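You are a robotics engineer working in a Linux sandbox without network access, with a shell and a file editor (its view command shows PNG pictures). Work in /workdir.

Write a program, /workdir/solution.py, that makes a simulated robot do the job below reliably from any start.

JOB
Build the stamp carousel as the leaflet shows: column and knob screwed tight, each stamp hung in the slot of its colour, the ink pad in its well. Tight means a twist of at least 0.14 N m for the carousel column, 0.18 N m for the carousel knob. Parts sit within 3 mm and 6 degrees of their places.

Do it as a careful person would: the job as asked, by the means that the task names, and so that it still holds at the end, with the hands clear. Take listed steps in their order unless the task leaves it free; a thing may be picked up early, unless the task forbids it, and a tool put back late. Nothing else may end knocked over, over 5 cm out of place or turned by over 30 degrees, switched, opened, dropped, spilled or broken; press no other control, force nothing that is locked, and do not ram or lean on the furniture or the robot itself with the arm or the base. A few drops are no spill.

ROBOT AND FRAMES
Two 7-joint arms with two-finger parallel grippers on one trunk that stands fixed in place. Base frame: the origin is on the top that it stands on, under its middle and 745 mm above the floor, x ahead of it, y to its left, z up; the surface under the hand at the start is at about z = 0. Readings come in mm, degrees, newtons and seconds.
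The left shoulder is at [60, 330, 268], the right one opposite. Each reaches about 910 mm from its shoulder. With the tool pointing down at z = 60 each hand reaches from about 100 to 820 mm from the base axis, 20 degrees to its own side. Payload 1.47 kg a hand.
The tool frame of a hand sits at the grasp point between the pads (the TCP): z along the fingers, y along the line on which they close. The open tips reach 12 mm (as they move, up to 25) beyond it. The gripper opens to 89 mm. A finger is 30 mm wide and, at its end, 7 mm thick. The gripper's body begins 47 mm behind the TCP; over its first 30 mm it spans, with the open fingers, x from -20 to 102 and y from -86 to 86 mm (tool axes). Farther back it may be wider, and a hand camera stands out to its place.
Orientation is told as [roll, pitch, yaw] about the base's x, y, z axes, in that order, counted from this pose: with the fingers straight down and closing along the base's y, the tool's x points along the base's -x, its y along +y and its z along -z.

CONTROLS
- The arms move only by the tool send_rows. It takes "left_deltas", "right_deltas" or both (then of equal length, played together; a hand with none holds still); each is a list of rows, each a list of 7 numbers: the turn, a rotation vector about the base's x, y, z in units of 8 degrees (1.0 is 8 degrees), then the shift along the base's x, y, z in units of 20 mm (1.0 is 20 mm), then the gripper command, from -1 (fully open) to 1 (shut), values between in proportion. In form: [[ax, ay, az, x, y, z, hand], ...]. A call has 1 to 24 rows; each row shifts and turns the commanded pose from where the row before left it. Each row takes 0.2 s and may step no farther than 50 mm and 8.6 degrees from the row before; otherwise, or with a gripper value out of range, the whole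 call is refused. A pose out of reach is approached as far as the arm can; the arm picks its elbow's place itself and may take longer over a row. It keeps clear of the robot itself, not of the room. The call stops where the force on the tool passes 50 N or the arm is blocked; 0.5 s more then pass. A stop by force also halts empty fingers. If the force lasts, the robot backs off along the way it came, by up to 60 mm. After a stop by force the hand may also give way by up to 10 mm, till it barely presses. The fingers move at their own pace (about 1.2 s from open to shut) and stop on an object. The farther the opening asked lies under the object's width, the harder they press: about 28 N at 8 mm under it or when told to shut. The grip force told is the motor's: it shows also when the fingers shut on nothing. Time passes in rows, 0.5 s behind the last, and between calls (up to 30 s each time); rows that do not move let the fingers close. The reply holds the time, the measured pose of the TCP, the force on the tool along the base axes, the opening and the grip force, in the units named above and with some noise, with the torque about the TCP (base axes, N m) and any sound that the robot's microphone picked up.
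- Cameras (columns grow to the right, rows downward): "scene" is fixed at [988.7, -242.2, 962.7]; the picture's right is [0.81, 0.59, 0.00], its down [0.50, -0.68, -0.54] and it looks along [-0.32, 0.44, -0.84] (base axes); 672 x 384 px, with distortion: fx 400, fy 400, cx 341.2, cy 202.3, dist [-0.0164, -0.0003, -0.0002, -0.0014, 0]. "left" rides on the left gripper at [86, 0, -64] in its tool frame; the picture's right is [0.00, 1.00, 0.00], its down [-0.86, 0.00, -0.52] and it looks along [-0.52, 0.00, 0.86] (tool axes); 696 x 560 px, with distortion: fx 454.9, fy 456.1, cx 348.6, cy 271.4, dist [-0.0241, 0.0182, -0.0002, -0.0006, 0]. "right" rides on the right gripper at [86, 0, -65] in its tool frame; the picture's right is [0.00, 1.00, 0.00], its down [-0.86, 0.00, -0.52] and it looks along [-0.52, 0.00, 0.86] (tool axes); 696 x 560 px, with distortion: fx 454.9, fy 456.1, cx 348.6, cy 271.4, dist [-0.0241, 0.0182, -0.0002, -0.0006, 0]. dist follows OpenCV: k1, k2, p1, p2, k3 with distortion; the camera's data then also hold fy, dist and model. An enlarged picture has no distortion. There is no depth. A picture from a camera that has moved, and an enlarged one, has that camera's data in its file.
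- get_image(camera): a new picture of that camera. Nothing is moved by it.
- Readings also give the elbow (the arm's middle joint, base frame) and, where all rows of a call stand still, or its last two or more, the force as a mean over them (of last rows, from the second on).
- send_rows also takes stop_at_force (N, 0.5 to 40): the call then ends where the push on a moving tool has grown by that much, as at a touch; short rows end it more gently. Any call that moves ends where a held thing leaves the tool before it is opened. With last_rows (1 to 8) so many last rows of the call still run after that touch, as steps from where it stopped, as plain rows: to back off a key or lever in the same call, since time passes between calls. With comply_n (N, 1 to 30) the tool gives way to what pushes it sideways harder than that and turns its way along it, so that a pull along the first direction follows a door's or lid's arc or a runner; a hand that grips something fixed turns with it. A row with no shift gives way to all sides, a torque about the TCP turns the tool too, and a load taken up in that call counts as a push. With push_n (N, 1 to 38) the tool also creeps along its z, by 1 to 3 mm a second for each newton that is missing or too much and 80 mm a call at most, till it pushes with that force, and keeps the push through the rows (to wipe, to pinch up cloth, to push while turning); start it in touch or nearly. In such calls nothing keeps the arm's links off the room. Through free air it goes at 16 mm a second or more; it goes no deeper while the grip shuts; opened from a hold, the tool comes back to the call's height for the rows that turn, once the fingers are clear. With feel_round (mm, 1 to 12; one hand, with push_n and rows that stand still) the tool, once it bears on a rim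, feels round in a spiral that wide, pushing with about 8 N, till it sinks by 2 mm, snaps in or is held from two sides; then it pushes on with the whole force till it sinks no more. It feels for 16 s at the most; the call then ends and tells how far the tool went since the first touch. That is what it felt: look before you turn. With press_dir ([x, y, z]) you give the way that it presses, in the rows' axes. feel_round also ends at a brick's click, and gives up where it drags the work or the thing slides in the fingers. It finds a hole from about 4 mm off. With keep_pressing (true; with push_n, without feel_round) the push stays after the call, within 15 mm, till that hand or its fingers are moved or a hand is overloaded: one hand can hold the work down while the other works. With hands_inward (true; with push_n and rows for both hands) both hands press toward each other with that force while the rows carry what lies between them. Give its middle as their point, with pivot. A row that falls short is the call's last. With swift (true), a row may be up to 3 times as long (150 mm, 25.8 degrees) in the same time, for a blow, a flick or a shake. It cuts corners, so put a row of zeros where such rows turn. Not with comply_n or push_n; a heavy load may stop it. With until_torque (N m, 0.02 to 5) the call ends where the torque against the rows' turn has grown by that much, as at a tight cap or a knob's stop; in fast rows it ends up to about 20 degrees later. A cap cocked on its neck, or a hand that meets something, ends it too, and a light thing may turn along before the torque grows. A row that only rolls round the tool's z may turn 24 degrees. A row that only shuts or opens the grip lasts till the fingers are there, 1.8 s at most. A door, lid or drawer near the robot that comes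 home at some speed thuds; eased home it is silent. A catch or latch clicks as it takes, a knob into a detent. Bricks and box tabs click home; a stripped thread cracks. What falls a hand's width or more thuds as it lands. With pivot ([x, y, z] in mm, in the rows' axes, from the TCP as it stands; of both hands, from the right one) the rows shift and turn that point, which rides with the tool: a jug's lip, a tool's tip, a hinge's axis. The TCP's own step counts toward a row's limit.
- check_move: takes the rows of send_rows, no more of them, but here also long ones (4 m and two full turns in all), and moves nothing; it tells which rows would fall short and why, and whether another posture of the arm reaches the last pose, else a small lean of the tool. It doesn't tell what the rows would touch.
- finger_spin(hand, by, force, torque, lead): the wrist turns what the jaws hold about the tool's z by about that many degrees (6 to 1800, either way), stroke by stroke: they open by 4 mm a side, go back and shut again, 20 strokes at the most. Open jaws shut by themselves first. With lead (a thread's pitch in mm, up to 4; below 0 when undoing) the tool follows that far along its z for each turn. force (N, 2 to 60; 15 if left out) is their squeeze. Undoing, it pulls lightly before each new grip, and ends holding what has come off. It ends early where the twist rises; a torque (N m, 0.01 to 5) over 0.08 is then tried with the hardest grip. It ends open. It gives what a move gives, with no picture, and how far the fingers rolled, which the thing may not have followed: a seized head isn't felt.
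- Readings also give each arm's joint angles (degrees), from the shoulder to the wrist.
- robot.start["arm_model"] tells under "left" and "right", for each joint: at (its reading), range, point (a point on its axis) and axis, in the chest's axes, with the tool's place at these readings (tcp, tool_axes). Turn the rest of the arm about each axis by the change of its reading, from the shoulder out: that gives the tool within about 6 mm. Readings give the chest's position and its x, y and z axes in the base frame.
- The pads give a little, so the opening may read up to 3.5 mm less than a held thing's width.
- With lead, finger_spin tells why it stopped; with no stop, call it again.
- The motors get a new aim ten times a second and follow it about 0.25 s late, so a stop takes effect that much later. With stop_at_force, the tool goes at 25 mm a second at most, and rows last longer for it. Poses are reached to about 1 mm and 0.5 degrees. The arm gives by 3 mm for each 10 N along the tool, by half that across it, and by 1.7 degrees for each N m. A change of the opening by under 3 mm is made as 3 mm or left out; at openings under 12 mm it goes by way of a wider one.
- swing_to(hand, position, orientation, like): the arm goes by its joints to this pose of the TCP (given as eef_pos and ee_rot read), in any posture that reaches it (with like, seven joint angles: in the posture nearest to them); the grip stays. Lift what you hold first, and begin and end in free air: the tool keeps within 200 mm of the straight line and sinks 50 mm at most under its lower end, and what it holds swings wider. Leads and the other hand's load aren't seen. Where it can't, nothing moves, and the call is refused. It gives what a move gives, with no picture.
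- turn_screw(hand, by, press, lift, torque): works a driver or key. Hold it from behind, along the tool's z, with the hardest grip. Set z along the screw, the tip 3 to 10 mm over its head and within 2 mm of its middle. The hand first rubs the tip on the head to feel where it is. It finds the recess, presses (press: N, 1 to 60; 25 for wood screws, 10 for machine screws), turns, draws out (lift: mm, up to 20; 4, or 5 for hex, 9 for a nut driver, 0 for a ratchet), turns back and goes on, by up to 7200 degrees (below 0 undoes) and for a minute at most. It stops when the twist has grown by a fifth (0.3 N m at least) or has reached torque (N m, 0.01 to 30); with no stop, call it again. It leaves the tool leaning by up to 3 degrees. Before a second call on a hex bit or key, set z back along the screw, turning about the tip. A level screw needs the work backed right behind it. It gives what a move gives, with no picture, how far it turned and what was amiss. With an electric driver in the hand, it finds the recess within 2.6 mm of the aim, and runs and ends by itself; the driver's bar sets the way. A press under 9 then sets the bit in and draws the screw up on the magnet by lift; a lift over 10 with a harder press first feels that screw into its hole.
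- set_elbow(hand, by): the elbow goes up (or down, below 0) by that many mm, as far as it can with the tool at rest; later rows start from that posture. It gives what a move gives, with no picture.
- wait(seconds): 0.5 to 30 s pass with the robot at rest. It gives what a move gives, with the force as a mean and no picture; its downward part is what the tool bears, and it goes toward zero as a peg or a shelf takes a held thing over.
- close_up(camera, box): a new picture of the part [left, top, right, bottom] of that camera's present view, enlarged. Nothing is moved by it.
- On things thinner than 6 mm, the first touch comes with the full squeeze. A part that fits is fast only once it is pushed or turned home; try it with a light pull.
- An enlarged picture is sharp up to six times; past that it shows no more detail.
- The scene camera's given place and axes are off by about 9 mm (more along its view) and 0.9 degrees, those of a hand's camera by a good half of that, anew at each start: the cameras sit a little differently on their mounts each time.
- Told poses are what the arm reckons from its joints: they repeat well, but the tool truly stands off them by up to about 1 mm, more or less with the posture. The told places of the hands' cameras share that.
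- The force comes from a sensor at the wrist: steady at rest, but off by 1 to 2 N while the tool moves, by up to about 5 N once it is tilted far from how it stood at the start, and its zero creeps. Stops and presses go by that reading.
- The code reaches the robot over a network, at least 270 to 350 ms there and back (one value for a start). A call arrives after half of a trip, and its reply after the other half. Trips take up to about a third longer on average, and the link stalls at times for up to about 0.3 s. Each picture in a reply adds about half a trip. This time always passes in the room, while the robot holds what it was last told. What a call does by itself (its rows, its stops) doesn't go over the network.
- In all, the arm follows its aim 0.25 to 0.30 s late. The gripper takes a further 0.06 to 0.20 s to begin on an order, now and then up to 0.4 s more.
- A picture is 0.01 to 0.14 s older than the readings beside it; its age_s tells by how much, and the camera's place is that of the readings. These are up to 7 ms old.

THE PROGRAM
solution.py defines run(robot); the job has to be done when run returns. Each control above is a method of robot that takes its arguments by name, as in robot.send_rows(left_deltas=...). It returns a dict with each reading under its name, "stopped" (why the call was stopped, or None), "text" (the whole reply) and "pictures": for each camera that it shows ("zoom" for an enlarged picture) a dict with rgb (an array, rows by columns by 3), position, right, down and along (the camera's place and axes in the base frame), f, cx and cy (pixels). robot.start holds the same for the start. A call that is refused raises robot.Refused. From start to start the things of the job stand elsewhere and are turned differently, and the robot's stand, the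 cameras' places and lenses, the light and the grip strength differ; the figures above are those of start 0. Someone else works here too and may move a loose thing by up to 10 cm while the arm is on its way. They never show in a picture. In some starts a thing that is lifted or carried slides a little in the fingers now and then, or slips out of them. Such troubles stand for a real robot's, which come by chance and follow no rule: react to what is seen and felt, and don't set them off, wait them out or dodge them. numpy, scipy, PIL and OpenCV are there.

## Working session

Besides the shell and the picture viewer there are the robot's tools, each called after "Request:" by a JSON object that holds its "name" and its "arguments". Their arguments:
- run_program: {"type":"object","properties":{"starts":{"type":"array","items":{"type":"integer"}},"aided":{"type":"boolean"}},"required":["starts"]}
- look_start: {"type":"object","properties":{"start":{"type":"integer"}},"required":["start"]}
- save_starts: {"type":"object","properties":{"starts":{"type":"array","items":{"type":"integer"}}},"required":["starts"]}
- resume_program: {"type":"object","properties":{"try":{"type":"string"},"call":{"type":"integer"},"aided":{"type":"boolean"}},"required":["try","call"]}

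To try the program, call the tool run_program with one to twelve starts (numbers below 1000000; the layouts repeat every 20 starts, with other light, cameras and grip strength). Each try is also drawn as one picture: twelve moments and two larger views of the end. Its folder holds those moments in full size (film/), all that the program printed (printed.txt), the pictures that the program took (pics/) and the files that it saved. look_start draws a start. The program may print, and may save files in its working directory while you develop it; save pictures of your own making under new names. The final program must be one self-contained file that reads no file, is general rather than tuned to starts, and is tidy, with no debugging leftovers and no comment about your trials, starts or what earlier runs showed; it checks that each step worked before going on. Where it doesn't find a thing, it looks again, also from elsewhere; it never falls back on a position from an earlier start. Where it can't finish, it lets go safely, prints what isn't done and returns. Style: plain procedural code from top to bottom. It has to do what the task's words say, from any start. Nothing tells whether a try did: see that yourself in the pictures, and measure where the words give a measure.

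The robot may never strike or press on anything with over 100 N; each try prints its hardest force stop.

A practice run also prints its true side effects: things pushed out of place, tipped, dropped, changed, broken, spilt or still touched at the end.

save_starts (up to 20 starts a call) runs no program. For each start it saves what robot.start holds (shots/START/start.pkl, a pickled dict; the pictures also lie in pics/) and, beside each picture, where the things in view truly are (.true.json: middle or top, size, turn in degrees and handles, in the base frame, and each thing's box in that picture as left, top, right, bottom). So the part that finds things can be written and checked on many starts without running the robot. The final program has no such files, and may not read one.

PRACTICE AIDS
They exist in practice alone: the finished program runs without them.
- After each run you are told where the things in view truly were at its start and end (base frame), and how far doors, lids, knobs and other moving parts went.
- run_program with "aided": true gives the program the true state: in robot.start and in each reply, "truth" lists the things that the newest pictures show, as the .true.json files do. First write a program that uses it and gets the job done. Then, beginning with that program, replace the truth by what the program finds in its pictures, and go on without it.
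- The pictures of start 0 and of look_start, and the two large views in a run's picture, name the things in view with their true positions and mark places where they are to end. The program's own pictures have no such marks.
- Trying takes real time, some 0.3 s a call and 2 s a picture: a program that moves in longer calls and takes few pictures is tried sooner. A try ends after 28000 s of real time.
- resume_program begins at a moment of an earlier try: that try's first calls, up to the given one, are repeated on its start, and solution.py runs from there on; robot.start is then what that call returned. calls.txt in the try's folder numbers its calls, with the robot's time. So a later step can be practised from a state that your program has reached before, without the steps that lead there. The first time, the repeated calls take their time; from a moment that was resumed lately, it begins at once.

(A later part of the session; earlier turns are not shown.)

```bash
        if thing["kind"] == "pad":
            closings = [sign * thing["rot"][:, int(hold[2] > 60.0)] for sign in (1, -1)]
        elif abs(thing["rot"][2, 2]) > 0.85:
            closings = [heading(angle) for angle in range(0, 360, 15)]
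        else:
            closings = [sign * np.cross(thing["rot"][:, 2], UP) for sign in (1, -1)]
        found += [make_grasp(thing, hand, hold, closing, lean, around) for hand in hands
                  for closing in closings for lean in leans
                  if np.linalg.norm(flat(thing["pos"] - SHOULDER[hand])) < 860.0]
    return sorted((grasp for grasp in found if grasp["cost"] < IMPOSSIBLE), key=lambda grasp: grasp["cost"])


def size_of(thing):
    return np.linalg.norm(corners_of(thing) - middle_of(thing), axis=1).max()


def approach(grasp):
    """Hovers before a grasp and looks; returns it corrected, or None if the thing is not as thought."""
    hand, name = grasp["hand"], grasp["held"]["name"]
    before = things[name]
    state["jaws"][hand] = min(grasp["hold"][2] + SPARE, FULL_OPENING)
    travel(hand, grasp["pos"] - grasp["rot"][:, 2] * HOVER, grasp["rot"])
    wide = look(hand)
    review(wide)
    thing = things[name]
    if np.linalg.norm(middle_of(thing) - middle_of(before)) > 15.0:
        return None
    thing, score = polish(thing, [look(hand, middle_of(thing), size_of(thing) + 10.0)], (3, 1.5, 0.7), enough=0.65)
    note("seen", thing, score, "was", before, against_truth(thing))  #DBG
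    if score < 0.42:
        state["doubtful"].add(name)
        if find([name], [wide], least=0.5) or np.linalg.norm(things[name]["pos"] - before["pos"]) < 10.0:
            state["refuted"].setdefault(name, []).append(before["pos"])
            state["doubtful"].add(name)
        return None
    accept(thing)
    if angle_between(thing["rot"][:, 2], before["rot"][:, 2]) > 20.0:
        return None
    better = make_grasp(thing, hand, grasp["hold"], grasp["rot"][:, 1], grasp["lean"], surroundings(thing))
    return better if better["cost"] < grasp["cost"] + 4.0 else None


def close_in(hand, pos, rot, way=45.0):
    """Moves along the fingers into a pose, feeling the last of the way; returns how far it fell short."""
    move(hand, pos - rot[:, 2] * way, rot)
    short = feel_along(hand, rot[:, 2] * way, force=5.0, step=4.0)
    if short:
        shift(hand, -rot[:, 2] * 2.0)
    return short


def grip(grasp):
    """Takes the thing with this grasp, and checks that it is between the fingers."""
    hand, hold, name = grasp["hand"], grasp["hold"], grasp["held"]["name"]
    short = close_in(hand, grasp["pos"], grasp["rot"])
    reached = overlap(things[name], hold, *tool_pose(hand)) >= 3
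    if not reached or not -4.5 < set_jaws(hand, 0.0) - hold[2] < 2.5:
        note("missed", short, reached, reading(hand, "opening"))  #DBG
        state["failed"].setdefault(name, []).append(grasp["rot"])
        set_jaws(hand, hold[2] + SPARE)
        shift(hand, -grasp["rot"][:, 2] * (HOVER - short))
        raise Trouble(f"the fingers did not get hold of the {name}")
    note("gripped", name, short, reading(hand, "opening"), reading(hand, "grip_force"))  #DBG
    state["held"] = dict(relative(things[name], *tool_pose(hand)), hand=hand, hold=hold, origin=things.pop(name))


def held_thing():
    """The held part where it now is; it must still be between the fingers."""
    held = state["held"]
    if reading(held["hand"], "opening") < held["hold"][2] - 5.0:
        raise Trouble(f"the {held['name']} slipped out of the fingers")
    return in_room(held, *tool_pose(held["hand"]))


def measure_held(view, blockers=()):
    """Measures how the part now sits in the fingers, as it may have slid or swung there."""
    thing, (pos, rot) = held_thing(), view["tool"]
    low, high = thing["hold"][:2]
    best = (thing, 0.0)
    for slide, swung in [(0, 0), (4, 0), (0, 9), (0, -9), (8, 0), (4, 9), (4, -9), (2, 20), (2, -20), (13, 0)]:
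        start = moved(thing, -UP * slide, rot[:, 1] * swung, about=on_axis(thing, (low + high) / 2))
        best = max(best, fit(start, [view], (3, 1.5, 0.6), (3, 1, 2), (1, 5, 3), rot, blockers), key=by_score)
        if best[1] > 0.66:
            break
    note("held", relative(best[0], pos, rot), best[1], "was", state["held"], against_truth(best[0]))  #DBG
    if best[1] < 0.4:
        raise Trouble(f"the {thing['name']} is not seen in the fingers")
    state["held"] = relative(best[0], pos, rot)


def let_go(spare=SPARE):
    thing = held_thing()
    set_jaws(thing["hand"], thing["hold"][2] + spare)
    state["held"] = None
    things[thing["name"]] = new_thing(thing["name"], thing["pos"], thing["rot"])
    shift(thing["hand"], UP * 20.0, 7.0)
    shift(thing["hand"], UP * (LIFT - 20.0))


# ---------------------------------------------------------------- setting things down

def levelled(up, yaw):
    """The tool's orientation at this yaw in which a direction of its own frame points up."""
    return turn(UP * yaw) @ turn(swing(TOOL_DOWN @ up, UP)) @ TOOL_DOWN


def free_spots(hand, radius, maps):
    """Clear and even spots on the table that the left hand reaches well, as (cost, point)."""
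    taken = (maps[..., 0] > 0.0).astype(np.float32)
    reach = {side: np.linalg.norm(GRID - SHOULDER[side][:2], axis=-1) for side in SHOULDER}
    cost = (300.0 * cv2.dilate(roughness(), disc(radius + 8.0)) + 300.0 * cv2.blur(roughness(), (int(radius) + 1,) * 2)
            + 0.015 * np.maximum(np.abs(reach["left"] - 520.0) - 50.0, 0.0) + 4.0 * cv2.blur(taken, (70, 70))
            + IMPOSSIBLE * (cv2.dilate(taken, disc(radius + 4.0)) + (reach["left"] > 670.0) + (reach[hand] > 690.0)))
    for point in state["bad spots"]:
        cost += 10.0 * (np.linalg.norm(GRID - point[:2], axis=-1) < 40.0)
    spots = []
    while len(spots) < 8 and cost.min() < IMPOSSIBLE:
        point = GRID.reshape(-1, 2)[cost.argmin()]
        spots.append((float(cost.min()), np.array([*point, 0.0])))
        cost[np.linalg.norm(GRID - point, axis=-1) < 35.0] = IMPOSSIBLE
    return spots


def resting_pose(held, rot, spot):
    """Where the tool stands when the held part touches the table at a spot, and the part there."""
    thing = in_room(held, np.zeros(3), rot)
    pos = spot - flat(middle_of(thing)) - UP * lowest(thing)
    return pos, moved(thing, pos)


def plan_rest(held):
    """The best way to set the held part down: upright if the hand can turn it so, else on its side."""
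    hand, axis, maps = held["hand"], held["rot"][:, 2], obstacles(without=[held["name"]])
    side = unit(np.cross([0.0, 1.0, 0.0], axis))
    opening = min(held["hold"][2] + SPARE, FULL_OPENING)
    for lying, up in enumerate([axis, -side * np.sign(side[2])][:1 + (held["kind"] in OTHER_RESTS)]):
        pos, thing = resting_pose(held, levelled(up, 0.0), np.zeros(3))
        drop = -(pos + hand_points(round(held["hold"][2]))[0] @ levelled(up, 0.0).T)[:, 2].min()
        if angle_between(up, -UP) > 56.0 or drop > 8.0:
            continue
        plans = []
        for spot_cost, spot in free_spots(hand, np.linalg.norm(corners_of(thing)[:, :2], axis=1).max(), maps):
            for yaw in range(0, 360, 20):
                rot = levelled(up, yaw)
                pos, thing = resting_pose(held, rot, spot)
                cost = pose_cost(hand, [pos, pos + UP * (BOARD_TOP + LIFT)], rot, opening, maps)
                plans.append({"cost": cost + spot_cost + 0.4 * max(drop + 1.0, 0.0) + 0.04 * angle_between(up, -UP),
                              "rot": rot, "spot": spot, "thing": thing})
        plans = sorted((plan for plan in plans if plan["cost"] < IMPOSSIBLE), key=lambda plan: plan["cost"])
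        if lying:
            plans = [dict(plan, cost=plan["cost"] + 10.0 + raising_cost(plan["thing"], hand)) for plan in plans[:24]]
        best = min(plans, key=lambda plan: plan["cost"], default={"cost": IMPOSSIBLE})
        if best["cost"] < IMPOSSIBLE:
            return best
    return {"cost": IMPOSSIBLE}


def raising_cost(thing, hand):
    """How hard it will be to grip a lying part so that the hand can stand it up."""
    options = grasps(thing, sorted({hand, "left"}), HOLDS[thing["kind"]][:1], (-45, 45))
    return min((grasp["cost"] for grasp in options if grasp["held"]["rot"][2, 2] < -0.6), default=IMPOSSIBLE)


def set_down():
    """Sets the held part down gently on a free spot."""
    hand = state["held"]["hand"]
    for _ in range(4):
        plan = plan_rest(state["held"])
        if plan["cost"] >= IMPOSSIBLE:
            break
        note("rest", plan["thing"], plan["cost"], yaw_and_lean(plan["rot"]))  #DBG
        travel(hand, resting_pose(state["held"], plan["rot"], plan["spot"])[0] + UP * (BOARD_TOP + LIFT), plan["rot"])
        planned = held_thing()
        measure_held(look(hand, middle_of(planned), size_of(planned) + 12.0))
        rot = turn(swing(held_thing()["rot"][:, 2], plan["thing"]["rot"][:, 2])) @ plan["rot"]
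        if np.linalg.norm(turn_vector(rot @ plan["rot"].T)) > 8.0:
            continue
        move(hand, resting_pose(state["held"], rot, plan["spot"])[0] + UP * 34.0, rot)
        touched = feel_along(hand, -UP * 41.0, enough=BOARD_TOP + 9.0)
        note("touch", touched, held_thing(), reading(hand, "wrist_force"))  #DBG
        if touched and lowest(held_thing()) < BOARD_TOP + 9.0:
            return let_go()
        state["bad spots"].append(plan["spot"])
        shift(hand, UP * LIFT)
    raise Trouble(f"there is no place to set the {state['held']['name']} down")


def plan_relay(thing):
    """The grasp, of either hand, that best brings a part nearer or nearer to upright."""
    options = grasps(thing, SHOULDER, HOLDS[thing["kind"]], (0, -15, 15, -25, 25, -35, 35, -45, 45, -55, 55))
    rests, best = {}, (None, IMPOSSIBLE)
    for grasp in options:
        key = (grasp["hand"], grasp["hold"], *np.round(grasp["held"]["rot"][:, 2], 1))
        if key not in rests and len(rests) < 12 and grasp["cost"] < best[1]:
            rests[key] = plan_rest(grasp["held"])["cost"]
            best = min(best, (grasp, grasp["cost"] + rests[key]), key=by_score)
    return best[0]
E
cat > dev/p6.py <<'E'


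# ---------------------------------------------------------------- the parts' places

# The stack in the leaflet's order: height of each part's seat, and where it first comes to bear.
STACK = {"column": (18.0, 23.0), "ring": (68.0, 68.0), "wheel": (76.0, 76.0),
         "sleeve": (104.0, 104.0), "dish": (121.0, 121.0), "knob": (125.0, 131.0)}
STAMPS = [f"{colour} stamp" for colour in COLOURS]
COLUMN_TOP, WELL_FLOOR = 137.0, 12.0
HANG_DEPTH, ENTRY_RADIUS, ENTRY_RISE = 33.0, 97.0, 11.0  # a stamp's foot is this far below the wheel
THREADS = {"column": (1.25, 0.14), "knob": (1.0, 0.18)}  # pitch, and the twist that counts as tight


def place_of(name):
    """The part as it is to end."""
    base = things["base"]
    if name in STAMPS:
        wheel, rot = things["wheel"], turn(UP * 45.0 * STAMPS.index(name))
        pos = wheel["pos"] + wheel["rot"] @ rot[:, 0] * HANG_RADIUS - UP * HANG_DEPTH
        return new_thing(name, pos, turn(UP * bearing(wheel["rot"] @ rot[:, 0])))
    spot = [*WELL, WELL_FLOOR] if name == "pad" else [*STUD, STACK[name][0]]
    return new_thing(name, base["pos"] + base["rot"] @ spot, base["rot"])


def way_in(place):
    """Where a part hovers, and any other points that it passes, on the way to its place."""
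    if place["kind"] == "stamp":
        entry = place["pos"] + place["rot"][:, 0] * (ENTRY_RADIUS - HANG_RADIUS) + UP * ENTRY_RISE
        return [entry + UP * 55.0, entry, place["pos"], place["pos"] + UP * LIFT]
    top = {"column": STUD_TOP, "pad": BASE_TOP}.get(place["name"], COLUMN_TOP)
    return [flat(place["pos"]) + UP * (top + 22.0), place["pos"]]


def placing_rots(held, place):
    """The tool's orientations in which the held part stands as its place needs."""
    up, yaw = held["rot"][:, 2], bearing(place["rot"][:, 0])
    if held["kind"] in ("wheel", "pad"):
        yaw -= bearing(levelled(up, 0.0) @ held["rot"][:, 0])
    step = {"wheel": 360, "pad": 180, "stamp": 180}.get(held["kind"], 20)
    return [levelled(up, yaw + more) for more in range(0, 360, step)]


def plan_placing(held, place, maps):
    """The easiest orientation of the tool for putting the held part in its place, with its cost."""
    return min(((rot, pose_cost("left", [point - rot @ held["pos"] for point in way_in(place)], rot,
                                min(held["hold"][2] + SPARE, FULL_OPENING), maps))
                for rot in placing_rots(held, place)), key=by_score)


def obstacles_for(name):
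    """The obstacles on a part's way in, without those that it is made to pass closely."""
    close = [] if name == "pad" else ["wheel", *STAMPS] if name in STAMPS else STACK
    return obstacles(without=[name, "base", *(other for other in state["placed"] if other in close)])


def plan_fetch(thing):
    """A grasp with which the left hand can put the part straight into its place, if there is one."""
    if tilt_of(thing) > 25.0:
        return None
    place, maps, best = place_of(thing["name"]), obstacles_for(thing["name"]), (None, 14.0)
    for grasp in grasps(thing, ["left"], HOLDS[thing["kind"]][:1], (0, -12, 12, -20, 20))[:30]:
        cost = grasp["cost"] + 0.08 * abs(grasp["lean"])
        if cost < best[1]:
            best = min(best, (grasp, cost + plan_placing(grasp["held"], place, maps)[1]), key=by_score)
    return best[0]


def fetch(name):
    """Gets the part into the left hand, first bringing it nearer or standing it up if need be."""
    for _ in range(10):
        thing = locate(name)
        direct = plan_fetch(thing)
        grasp = direct or plan_relay(thing)
        if not grasp:
            state["doubtful"].add(name)
            raise Trouble(f"the hands cannot get at the {name}")
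        note("plan", name, "direct" if direct else "relay", grasp["hand"], grasp["hold"], grasp["lean"], grasp["cost"], grasp["pos"], yaw_and_lean(grasp["rot"]))  #DBG
        grasp = approach(grasp)
        if grasp:
            grip(grasp)
            shift(grasp["hand"], UP * 30.0, 10.0)
            held_thing()
            shift(grasp["hand"], UP * (LIFT - 30.0))
            held_thing()
            if direct:
                return
            set_down()
    raise Trouble(f"the {name} could not be brought into the left hand")


# ---------------------------------------------------------------- putting parts in place

def built(but=None):
    return [things[name] for name in state["placed"] if name != but]


def check_base(view, blockers):
    base, match = fit(things["base"], [view], (4, 2, 1), (4, 4, 0.01), (0.01, 0.01, 1), blockers=blockers)
    note("base", base, match, base["pos"] - things["base"]["pos"])  #DBG
    if match < 0.4:
        state["doubtful"].add("base")
        raise Trouble("the base is not where it was")
    if np.linalg.norm(base["pos"] - things["base"]["pos"]) > 1.5:
        accept(base)


def check_wheel(view, blockers):
    """Measures how the wheel is turned and tilted, as it is free to do both a little."""
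    wheel, match = fit(things["wheel"], [view], (4, 2, 0.8), (0.5, 0.5, 0.1), (0.7, 0.7, 4), blockers=blockers)
    note("wheel", wheel, match, against_truth(wheel))  #DBG
    if match < 0.4:
        state["doubtful"].add("base")
        raise Trouble("the wheel is not where it was")
    things["wheel"] = wheel


def sight_place(name):
    """Measures the held part and its place, in one picture if it can show both; returns the place."""
    thing = held_thing()
    if name in ("column", "pad"):
        check_base(look("left"), [thing, *built()])
    if name in STAMPS:
        view = look("left", (middle_of(thing) + on_axis(place_of(name), HANG_DEPTH)) / 2, 68.0)
    else:
        view = look("left", middle_of(thing) - UP * 12.0 * (name in STACK), size_of(thing) + 20.0)
    measure_held(view, built())
    if name in STAMPS:
        check_wheel(view, [held_thing(), *built("wheel")])
    place = place_of(name)
    if name in ("ring", "sleeve", "dish", "knob"):
        column, match = fit(things["column"], [view], (2, 1, 0.5), (2, 2, 0.1), (0.1, 0.1, 3),
                            blockers=[held_thing(), *built("column")])
        note("column", column, match, column["pos"] - place["pos"])  #DBG
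        if match < 0.3:
            check_base(look("left"), [thing, *built()])
        else:
            place["pos"][:2] = column["pos"][:2]
    return place


def line_up(name, stage):
    """Brings the held part to a point of its way in, measuring again until it is true to it."""
    for _ in range(3):
        place = sight_place(name)
        here, here_rot = tool_pose("left")
        rot = levelled(state["held"]["rot"][:, 2], yaw_and_lean(here_rot)[0])
        if state["held"]["kind"] in ("wheel", "pad", "stamp"):
            rot = min(placing_rots(state["held"], place), key=lambda option: np.linalg.norm(option - here_rot))
        pos = way_in(place)[stage] - rot @ state["held"]["pos"]
        move("left", pos, rot, 6.0)
        if np.linalg.norm(flat(pos - here)) < 3.0 and np.linalg.norm(turn_vector(rot @ here_rot.T)) < 3.5:
            return place
    raise Trouble(f"the {name} does not line up with its place")


def hover_with(name):
    place = place_of(name)
    rot, cost = plan_placing(state["held"], place, obstacles_for(name))
    if cost >= IMPOSSIBLE:
        raise Trouble(f"the way to the {name}'s place is not free")
    travel("left", way_in(place)[0] - rot @ state["held"]["pos"], rot)
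    return line_up(name, 0)


def lower_into_place(name):
    """Lowers the held part onto its seat, feeling for the hole, and lets go once it bears there."""
    hover_with(name)
    seat = WELL_FLOOR if name == "pad" else STACK[name][1]
    for _ in range(4):
        touched = feel_along("left", UP * (seat - 4.5 - held_thing()["pos"][2]), enough=7.0)
        gap = held_thing()["pos"][2] - seat
        note("lowered", touched, gap, reading("left", "wrist_force"), against_truth(held_thing()))  #DBG
        if gap < 2.5:
            break
        stand_still("left", 4, push_n=8, feel_round=3, press_dir=[0, 0, -1])
    if gap > 2.5 or not (touched or reading("left", "wrist_force")[2] > 3.0):
        state["doubtful"].add("base")
        raise Trouble(f"the {name} does not come to bear on its seat")
    let_go(12.0)


def slide_into_slot(name):
    """Slides the held stamp's neck along its slot; it backs out again if it meets anything."""
    for _ in range(3):
        place = line_up(name, 1)
        start = tool_pose("left")
        short = feel_along("left", flat(place["pos"] - held_thing()["pos"]), force=5.0, step=3.0, enough=2.0)
        note("slid", short, held_thing(), place)  #DBG
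        if short < 2.0:
            return
        move("left", *start, 6.0)
    raise Trouble(f"the {name} does not go into its slot")


def lower_stamp(name):
    """Turns the wheel back to the leaflet's position by the held stamp, and lets that hang."""
    hub = things["wheel"]["pos"]
    astray = wrap(bearing(things["base"]["rot"][:, 0]) - bearing(things["wheel"]["rot"][:, 0]))
    if 2.5 < abs(astray) < 25.0:
        turn_about("left", hub, astray)
        for other in ("wheel", *(stamp for stamp in STAMPS if stamp in state["placed"])):
            things[other] = moved(things[other], turned=UP * astray, about=hub)
    touched = feel_along("left", UP * (place_of(name)["pos"][2] - 1.0 - held_thing()["pos"][2]), force=3.0, enough=4.0)
    note("hung", touched, held_thing(), place_of(name), reading("left", "wrist_force"))  #DBG
    let_go(7.0)


def hang(name):
    place = hover_with(name)
    if feel_along("left", way_in(place)[1] - held_thing()["pos"], force=5.0, step=5.0) > 2.0:
        raise Trouble(f"something is in the {name}'s way")
    slide_into_slot(name)
    lower_stamp(name)


def seen_in_place(name, view):
    """Whether the view shows the part in its place; a threaded one may still stand high."""
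    place, blockers = place_of(name), built(name)
    heights = sorted(set(STACK[name])) if name in THREADS else [place["pos"][2]]
    thing, match = max((fit(moved(place, UP * (height - place["pos"][2])), [view], (2.5, 1.2, 0.6), 2, (2, 2, 4),
                            blockers=blockers) for height in heights), key=by_score)
    miss = np.hypot(np.linalg.norm(flat(thing["pos"] - place["pos"])),
                    thing["pos"][2] - np.clip(thing["pos"][2], heights[0], heights[-1]))
    note("in place?", thing, match, colour_match(thing, view), miss, thing["pos"] - place["pos"], against_truth(thing))  #DBG
    if match < 0.45 or colour_match(thing, view) < 0.25 or miss > 2.8 or tilt_of(thing) > 5.0:
        return False
    accept(thing if name in ("wheel", *STAMPS) else dict(place, pos=np.append(place["pos"][:2], thing["pos"][2])))
    return True


def is_in_place(name, hovering):
    """Looks at the part's place, from where the hand hovers and, failing that, from other sides."""
    place = place_of(name)
    point, half = middle_of(place), size_of(place) + 14.0
    if hovering and seen_in_place(name, look("left", point, half)):
        return True
    for roll in (0.0, 100.0, -100.0):
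        pos, yaw = viewpoint("left", point, roll, 230.0 - point[2])
        travel("left", pos, tool_rot(yaw))
        if seen_in_place(name, look("left", point, half)):
            return True
    return False


# ---------------------------------------------------------------- screwing

def twist_about(point):
    """The moment on the left tool about the plumb line through a point (N m)."""
    lever = (tool_pose("left")[0] - point) / 1000.0
    return (reading("left", "moment") + np.cross(lever, reading("left", "wrist_force")))[2]


def roll(angle, **options):
    count = int(np.ceil(abs(angle) / 22.0))
    step = -tool_pose("left")[1][:, 2] * angle / count
    return send("left", [(step, np.zeros(3))] * count, **options)


def run_in(name):
    """Turns a threaded part down, stroke by stroke, until it is snug."""
    thing, (low, high, width, depth), pitch = things[name], HOLDS[name][0], THREADS[name][0]
    pos = on_axis(thing, (low + high) / 2 - depth + tip_length(width))
    rot = tool_rot(bearing(pos - SHOULDER["left"]) - 180.0 + 140.0)
    state["jaws"]["left"] = width + SPARE
    travel("left", pos + UP * LIFT, rot)
    if close_in("left", pos, rot) > 3.0:
        raise Trouble(f"the fingers do not get round the {name}")
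    for _ in range(14):
        rest = twist_about(pos)
        if abs(set_jaws("left", width - (8.0 if name == "column" else 3.0)) - width) > 4.0:
            raise Trouble(f"the {name} is not between the fingers")
        shift("left", -UP * pitch * 0.75)
        turned, twist = 0.0, 0.0
        while turned < 265.0 and twist < 0.05:
            before = reading("left", "joint angles")[6]
            roll(turned - 280.0, until_torque=0.14)
            stand_still("left", 2)
            turned, twist = turned + max(before - reading("left", "joint angles")[6], 20.0), twist_about(pos) - rest
            note("stroke", turned, twist, tool_pose("left")[0], reading("left", "wrist_force"), truth_of(name))  #DBG
        set_jaws("left", width + 10.0)
        if twist >= 0.05:
            return
        roll(wrap(bearing(rot[:, 0]) - bearing(tool_pose("left")[1][:, 0]) - turned) + turned)
    raise Trouble(f"the {name} does not get snug")


def tighten(name):
    """Grips a snug part where it is widest and twists it in small steps; returns the twist reached."""
    axis, need = place_of(name)["pos"], THREADS[name][1]
    width = 2 * max(tube[3] for tube in TUBES[name])
    if name == "column":
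        shift("left", UP * LIFT)
        maps = obstacles(without=["base", "column"])
        rots = [turn(UP * yaw) @ tool_rot(0.0, (0.0, 30.0, 0.0)) for yaw in range(0, 360, 15)]
        rot = min(rots, key=lambda rot: max(pose_cost(
            "left", [axis + UP * 36.0 - option[:, 2] * back for back in (14.0, 14.0 + HOVER)], option, width + SPARE, maps)
            for option in (rot, turn(-UP * 45.0) @ rot)))
        state["jaws"]["left"] = width + SPARE
        travel("left", axis + UP * 36.0 - rot[:, 2] * (14.0 + HOVER), rot)
        if close_in("left", axis + UP * 36.0 - rot[:, 2] * 14.0, rot, 60.0) > 3.0:
            raise Trouble("the fingers do not get round the column's foot")
    elif reading("left", "joint angles")[6] < -90.0:
        roll(90.0)
    stand_still("left", 3)
    rest, twists = twist_about(axis), [0.0]
    set_jaws("left", 0.0)
    while max(twists) < need + 0.08 and len(twists) < 15 and max(twists[-4:]) >= max(twists):
        turn_about("left", axis, -3.0)
        twists.append(twist_about(axis) - rest)
    set_jaws("left", width + SPARE)
    stand_still("left", 3)
    note("twists", np.array(twists) * 100, "rest", rest, twist_about(axis), truth_of(name))  #DBG
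    shift("left", -tool_pose("left")[1][:, 2] * HOVER)
    return max(twists)


def screw_tight(name):
    run_in(name)
    twist = tighten(name)
    if not is_in_place(name, True) or things[name]["pos"][2] > STACK[name][0] + 2.5:
        raise Trouble(f"the {name} is not screwed down")
    if twist < THREADS[name][1] + 0.02:
        raise Trouble(f"the {name} is not tight")
    things[name] = place_of(name)
E
cat > dev/p9.py <<'E'


# ---------------------------------------------------------------- the job

def recover():
    """After a trouble: gets the hands clear, and sets down what is still held."""
    held = state["held"]
    if held and reading(held["hand"], "opening") < held["hold"][2] - 5.0:
        things[held["name"]], state["held"] = held["origin"], None
        state["doubtful"].add(held["name"])
    for hand in state["at work"]:
        if not state["held"]:
            set_jaws(hand, max(reading(hand, "opening") + 8.0, state["jaws"][hand]))
        pos, rot = tool_pose(hand)
        heights = [height for height in range(0, 160, 10) if posture(hand, pos + UP * height, rot)]
        shift(hand, UP * min(max(heights, default=0.0), max(240.0 - pos[2], 0.0)), 12.0)
    if state["held"]:
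        set_down()


def do_step(name):
    """Puts one part in its place and checks it, starting over after a trouble; tells whether it did."""
    for attempt in range(6):
        try:
            if attempt:
                recover()
            locate("base")
            if not (name in state["tried"] and is_in_place(name, False)):
                state["placed"].discard(name)
                state["tried"].discard(name)
                fetch(name)
                state["tried"].add(name)
                (hang if name in STAMPS else lower_into_place)(name)
                state["doubtful"].add(name)
                if not is_in_place(name, True):
                    raise Trouble(f"the {name} is not seen in its place")
            state["placed"].add(name)
            if name in THREADS:
                screw_tight(name)
            return True
        except Trouble as trouble:
            note("TROUBLE", trouble)  #DBG
            print(f"{name}: {trouble}")
    state["placed"].discard(name)
    return False


def ease_of(name):
    """Stamps that stand upright and near come first: that clears room for the others."""
    thing = things.get(name)
    return np.linalg.norm(thing["pos"] - SHOULDER["left"]) + 10.0 * tilt_of(thing) if thing else np.inf


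def build():
    survey()
    if all(do_step(name) for name in STACK):
        for name in sorted(STAMPS, key=ease_of):
            do_step(name)
        do_step("pad")


def begin(robot):
    things.clear()
    state.update({
        "robot": robot, "readings": robot.start, "gain": {}, "held": None,
        "jaws": dict.fromkeys(SHOULDER, FULL_OPENING), "mount": {hand: np.zeros(6) for hand in SHOULDER},
        "ground": np.zeros((*GRID.shape[:2], 4), np.float32), "at work": set(SHOULDER),
        "placed": set(), "tried": set(), "doubtful": set(), "refuted": {}, "failed": {}, "bad spots": []})


def run(robot):
    begin(robot)
    try:
        build()
    except Trouble as trouble:
        print(trouble)
    park("left")
    missing = [name for name in (*STACK, *STAMPS, "pad") if name not in state["placed"]]
    print(f"Not done: {', '.join(missing)}." if missing else "The carousel is built.")
E
cat >> dev/wrap.py <<'E'
_TN = {'base': 'carousel base', 'pad': 'pad tin'}
def truth_of(n):
    k = _TN.get(n) or (n.split()[0] + ' office' if 'stamp' in n else n)
    t = next((t for a, t in state.get('truth', {}).items() if k in a), None)
    return '' if t is None else 'T%s y%s t%s' % (t['centre'], t['yaw'], t['tilt'])
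def against_truth(th):
    n = th['name']; k = _TN.get(n) or (n.split()[0] + ' office' if 'stamp' in n else n)
    t = next((t for a, t in state.get('truth', {}).items() if k in a), None)
    if t is None: return ''
    return 'E%s t%s y%s' % (_fmt(on_axis(th, t['size'][2] / 2) - t['centre']), t['tilt'], t['yaw'])
E
python3 - <<'E'
p=open('/workdir/dev/wrap.py').read()
p=p.replace("_SKIP = ('robot', 'readings', 'log', 'snaps', 'truth')","_SKIP = ('robot', 'readings', 'log', 'snaps', 'truth', 'ground', 'grounds')")
p=p.replace("    a, b = _pickle.loads(_b64.b64decode(SNAP)); state.update(a); things.clear(); things.update(b)","    import zlib; a, b, g = _pickle.loads(zlib.decompress(_b64.b64decode(SNAP))); state.update(a); things.clear(); things.update(b)\n    state['ground'] = np.dstack([cv2.resize(x.astype(np.float32), GRID.shape[1::-1], interpolation=cv2.INTER_NEAREST) for x in g])")
p=p.replace("'things': things}, open('log.pkl'","'things': things, 'ground': state.get('ground')}, open('log.pkl'")
open('/workdir/dev/wrap.py','w').write(p)
open('/workdir/snap.py','w').write('''import sys,pickle,base64,zlib,numpy as np
L=pickle.load(open('/workdir/runs/%s/log.pkl'%sys.argv[1],'rb')); n=int(sys.argv[2])
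a,b=pickle.loads(L['snaps'][n]); g=[x[::2,::2].astype(np.float16) for x in np.moveaxis(L['ground'],-1,0)]
print('SNAP=%r'%base64.b64encode(zlib.compress(pickle.dumps((a,b,g)))).decode())
''')
p=open('/workdir/dev/off.py').read()
p=p.replace("def load_run(d, only=None):","class FakeRobot:\n    start = {'time': 0}\n    class Refused(Exception): pass\nbegin(FakeRobot)\ndef load_run(d, only=None):")
p=p.replace("jaws={'left': -1, 'right': -1}, ","")
open('/workdir/dev/off.py','w').write(p)
E
./build.sh; cat > dev/t15.py <<'E'
from off import *
import time
state['verbose']=0
for s in map(int,sys.argv[1:]):
    T,G=pickle.load(open('/workdir/dev/found%d.pkl'%s,'rb')); begin(FakeRobot); things.update(T); state['ground']=G
    out=[]
    for n in list(STACK)+sorted(STAMPS,key=ease_of)+['pad']:
        t0=time.time(); line=n[:4]+':'
        for k in range(4):
            g=plan_fetch(things[n])
            if g: line+=' D%d(%.1f+%.1f)'%(g['lean'],g['cost'],plan_placing(g['held'],place_of(n),obstacles_for(n))[1]); break
            g=plan_relay(things[n])
            if not g: line+=' FAIL'; break
            r=plan_rest(g['held']); line+=' %s h%d l%d(%.1f)->%s t%d(%.1f)'%(g['hand'][0],HOLDS[things[n]['kind']].index(g['hold']),g['lean'],g['cost'],r['spot'][:2].astype(int),tilt_of(r['thing']),r['cost'])
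            th=r['thing']; things[n]=new_thing(n,th['pos']+UP*8,th['rot'])
        things[n]=place_of(n); state['placed'].add(n)
        out.append(line+(' [%.0fs]'%(time.time()-t0) if time.time()-t0>4 else ''))
    print(s,' | '.join(out),flush=True)
E
cd dev && (timeout 550 python3 t15.py 1 2 4 8 > /tmp/o1 2>&1 & timeout 550 python3 t15.py 10 13 16 19 > /tmp/o2 2>&1; wait; cat /tmp/o1 /tmp/o2)
```

```text
1 colu: D0(0.0+0.0) | ring: D0(2.2+0.0) | whee: D0(2.3+0.1) | slee: D0(1.7+0.0) | dish: D12(3.3+0.0) | knob: r h0 l15(0.6)->[544 -18] t0(4.7) D0(0.0+0.0) [4s] | teal: D0(0.0+0.8) | yell: D0(0.0+0.9) | oran: D0(0.2+0.8) | purp: D0(0.0+0.9) | gree: D0(0.0+0.8) | red : D12(0.5+1.0) | blue: l h0 l0(2.5)->[510 628] t90(17.9) l h0 l-35(2.0)->[544 644] t0(5.5) D0(0.0+0.8) [35s] | pink: l h0 l25(5.4)->[510 628] t90(19.4) l h0 l-35(2.0)->[544 644] t0(5.5) D0(0.0+0.9) [26s] | pad: D0(0.7+0.5)
2 colu: D0(0.0+0.0) | ring: D0(2.3+0.0) | whee: D0(2.1+0.1) | slee: r h0 l0(1.9)->[534 -20] t0(3.4) D0(1.6+0.0) [4s] | dish: r h0 l15(4.0)->[578 124] t0(7.1) D0(0.8+0.0) [8s] | knob: D12(0.5+0.0) | teal: D0(0.0+0.9) | gree: D0(0.0+0.8) | blue: D0(0.2+0.8) | red : D0(0.0+0.8) | oran: D-12(1.9+0.8) | pink: D20(2.0+1.1) | purp: l h0 l15(3.2)->[546 596] t90(19.6) l h0 l-35(2.1)->[622 588] t0(6.3) D0(0.0+0.8) [33s] | yell: l h0 l15(4.7)->[614 608] t90(19.5) l h0 l-35(2.0)->[622 588] t0(6.3) D0(0.0+0.8) [19s] | pad: D0(0.4+0.2)
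4 colu: D0(0.0+0.0) | ring: D0(2.0+0.0) | whee: D0(2.2+0.0) | slee: D0(1.5+0.0) | dish: D12(3.7+0.0) | knob: r h1 l55(5.0)->[534 -24] t90(19.0) r h0 l0(0.6)->[534 -24] t90(16.5) r h0 l0(0.4)->[534 -24] t90(16.5) r h0 l0(0.4)->[534 -24] t90(16.5) [55s] | oran: D0(0.3+0.8) | gree: D0(0.0+0.8) | pink: D0(0.2+0.8) | teal: D0(0.1+0.8) | purp: D0(0.0+0.9) | red : D0(0.0+0.8) | yell: D12(0.5+1.3) | blue: l h0 l15(3.8)->[530 628] t90(18.8) l h0 l-35(1.9)->[526 -24] t0(5.6) D0(0.0+0.8) [20s] | pad: D0(1.3+0.3)
8 colu: D0(0.0+0.0) | ring: D0(2.3+0.0) | whee: D0(2.5+0.0) | slee: D0(4.6+0.0) | dish: D12(3.9+0.0) | knob: D20(2.4+0.0) | yell: D0(0.3+0.8) | teal: D0(0.1+0.9) | blue: D0(0.0+0.8) | red : D0(0.0+0.9) | gree: D0(0.1+0.8) | oran: D0(0.0+0.8) | pink: l h0 l0(1.9)->[458 -46] t90(17.8) l h0 l-35(2.0)->[628 474] t0(5.8) D0(0.0+0.8) [26s] | purp: l h0 l15(3.9)->[458 -46] t90(18.6) l h0 l-35(2.0)->[628 474] t0(5.8) D0(0.0+0.8) [24s] | pad: l h0 l25(5.0)->[704 376] t0(6.8) D0(0.3+0.4)
10 colu: D0(0.0+0.0) | ring: D0(2.3+0.0) | whee: D0(2.2+0.1) | slee: D0(2.3+0.0) | dish: r h0 l15(3.6)->[600 -50] t0(7.5) D0(1.5+0.0) [5s] | knob: D12(1.6+0.0) | oran: D0(0.0+0.8) | pink: D0(0.0+0.8) | red : D0(0.0+1.0) | purp: D0(0.0+1.0) | blue: l h0 l25(2.2)->[628 492] t0(3.8) D0(0.0+0.8) [5s] | yell: l h0 l0(5.7)->[628 492] t0(4.7) D0(0.0+0.8) | gree: FAIL | teal: l h1 l15(5.1)->[612 488] t90(18.6) l h0 l0(0.6)->[612 488] t90(17.2) l h0 l-35(2.2)->[628 492] t0(5.7) D0(0.0+0.9) [44s] | pad: l h1 l0(2.4)->[600 496] t0(4.0) l h0 l0(0.7)->[600 496] t0(4.0) l h0 l0(0.8)->[600 496] t0(4.0) l h0 l0(0.8)->[600 496] t0(4.0) [15s]
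13 colu: D0(0.0+0.0) | ring: D0(2.3+0.0) | whee: D12(0.7+0.0) | slee: D0(2.3+0.0) | dish: D20(4.9+0.1) | knob: r h1 l55(4.9)->[520 -38] t90(19.1) r h0 l-35(1.8)->[524 -28] t0(6.7) D0(0.0+0.0) [28s] | blue: D0(0.0+0.9) | oran: D0(0.0+0.8) | yell: D0(0.0+1.0) | gree: D0(0.0+0.8) | red : D0(0.0+0.8) | teal: D0(0.0+0.8) | purp: l h0 l0(5.5)->[554 588] t0(4.4) D0(0.0+0.9) [10s] | pink: l h1 l15(6.9)->[524 616] t90(18.4) l h0 l-35(1.9)->[554 588] t0(5.7) D0(0.0+0.8) [24s] | pad: D0(2.6+0.4)
16 colu: D0(0.0+0.0) | ring: D0(2.3+0.0) | whee: D0(2.1+0.0) | slee: D0(1.7+0.0) | dish: r h0 l0(1.9)->[582 -42] t0(5.3) D0(0.6+0.0) [5s] | knob: D20(2.2+0.1) | blue: D0(0.1+0.8) | red : D0(0.0+0.9) | yell: D0(0.2+0.8) | purp: D12(0.7+5.3) | teal: D12(1.1+1.7) | gree: l h0 l15(4.3)->[538 614] t90(18.4) l h0 l-35(2.0)->[552 630] t0(5.6) D0(0.0+1.0) [25s] | oran: l h0 l15(4.9)->[538 614] t90(18.4) l h0 l-35(2.0)->[552 630] t0(5.6) D0(0.0+0.8) [24s] | pink: l h1 l25(7.4)->[520 574] t90(20.3) l h0 l-35(2.0)->[552 630] t0(5.6) D0(0.0+0.9) [17s] | pad: D0(2.7+1.6)
19 colu: D0(0.0+0.0) | ring: D0(2.3+0.0) | whee: D0(2.7+0.0) | slee: D0(1.7+0.0) | dish: D20(10.4+0.1) | knob: D20(2.1+0.0) | yell: D0(0.2+0.8) | gree: D0(0.1+0.9) | blue: D0(0.0+0.8) | teal: D0(0.0+0.8) | purp: D0(0.0+0.8) | pink: D0(0.8+0.9) | red : D12(1.9+0.9) | oran: D12(3.0+1.7) | pad: D0(1.5+1.3)
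```

```bash
cd /workdir && wc -l dev/p*.py && cat build.sh
```

```text
  301 dev/p1.py
  244 dev/p2.py
  280 dev/p3.py
  140 dev/p4.py
  332 dev/p5.py
  324 dev/p6.py
   79 dev/p9.py
 1700 total
#!/bin/bash
cd /workdir
if [ "$1" = final ]; then cat dev/p[1-9].py | grep -v '#DBG' > solution.py
else cat dev/p[1-9].py $1 dev/wrap.py > solution.py; fi
cat dev/p[1-9].py dev/wrap.py > dev/lib.py
python3 -c "import ast;ast.parse(open('/workdir/solution.py').read())"
```

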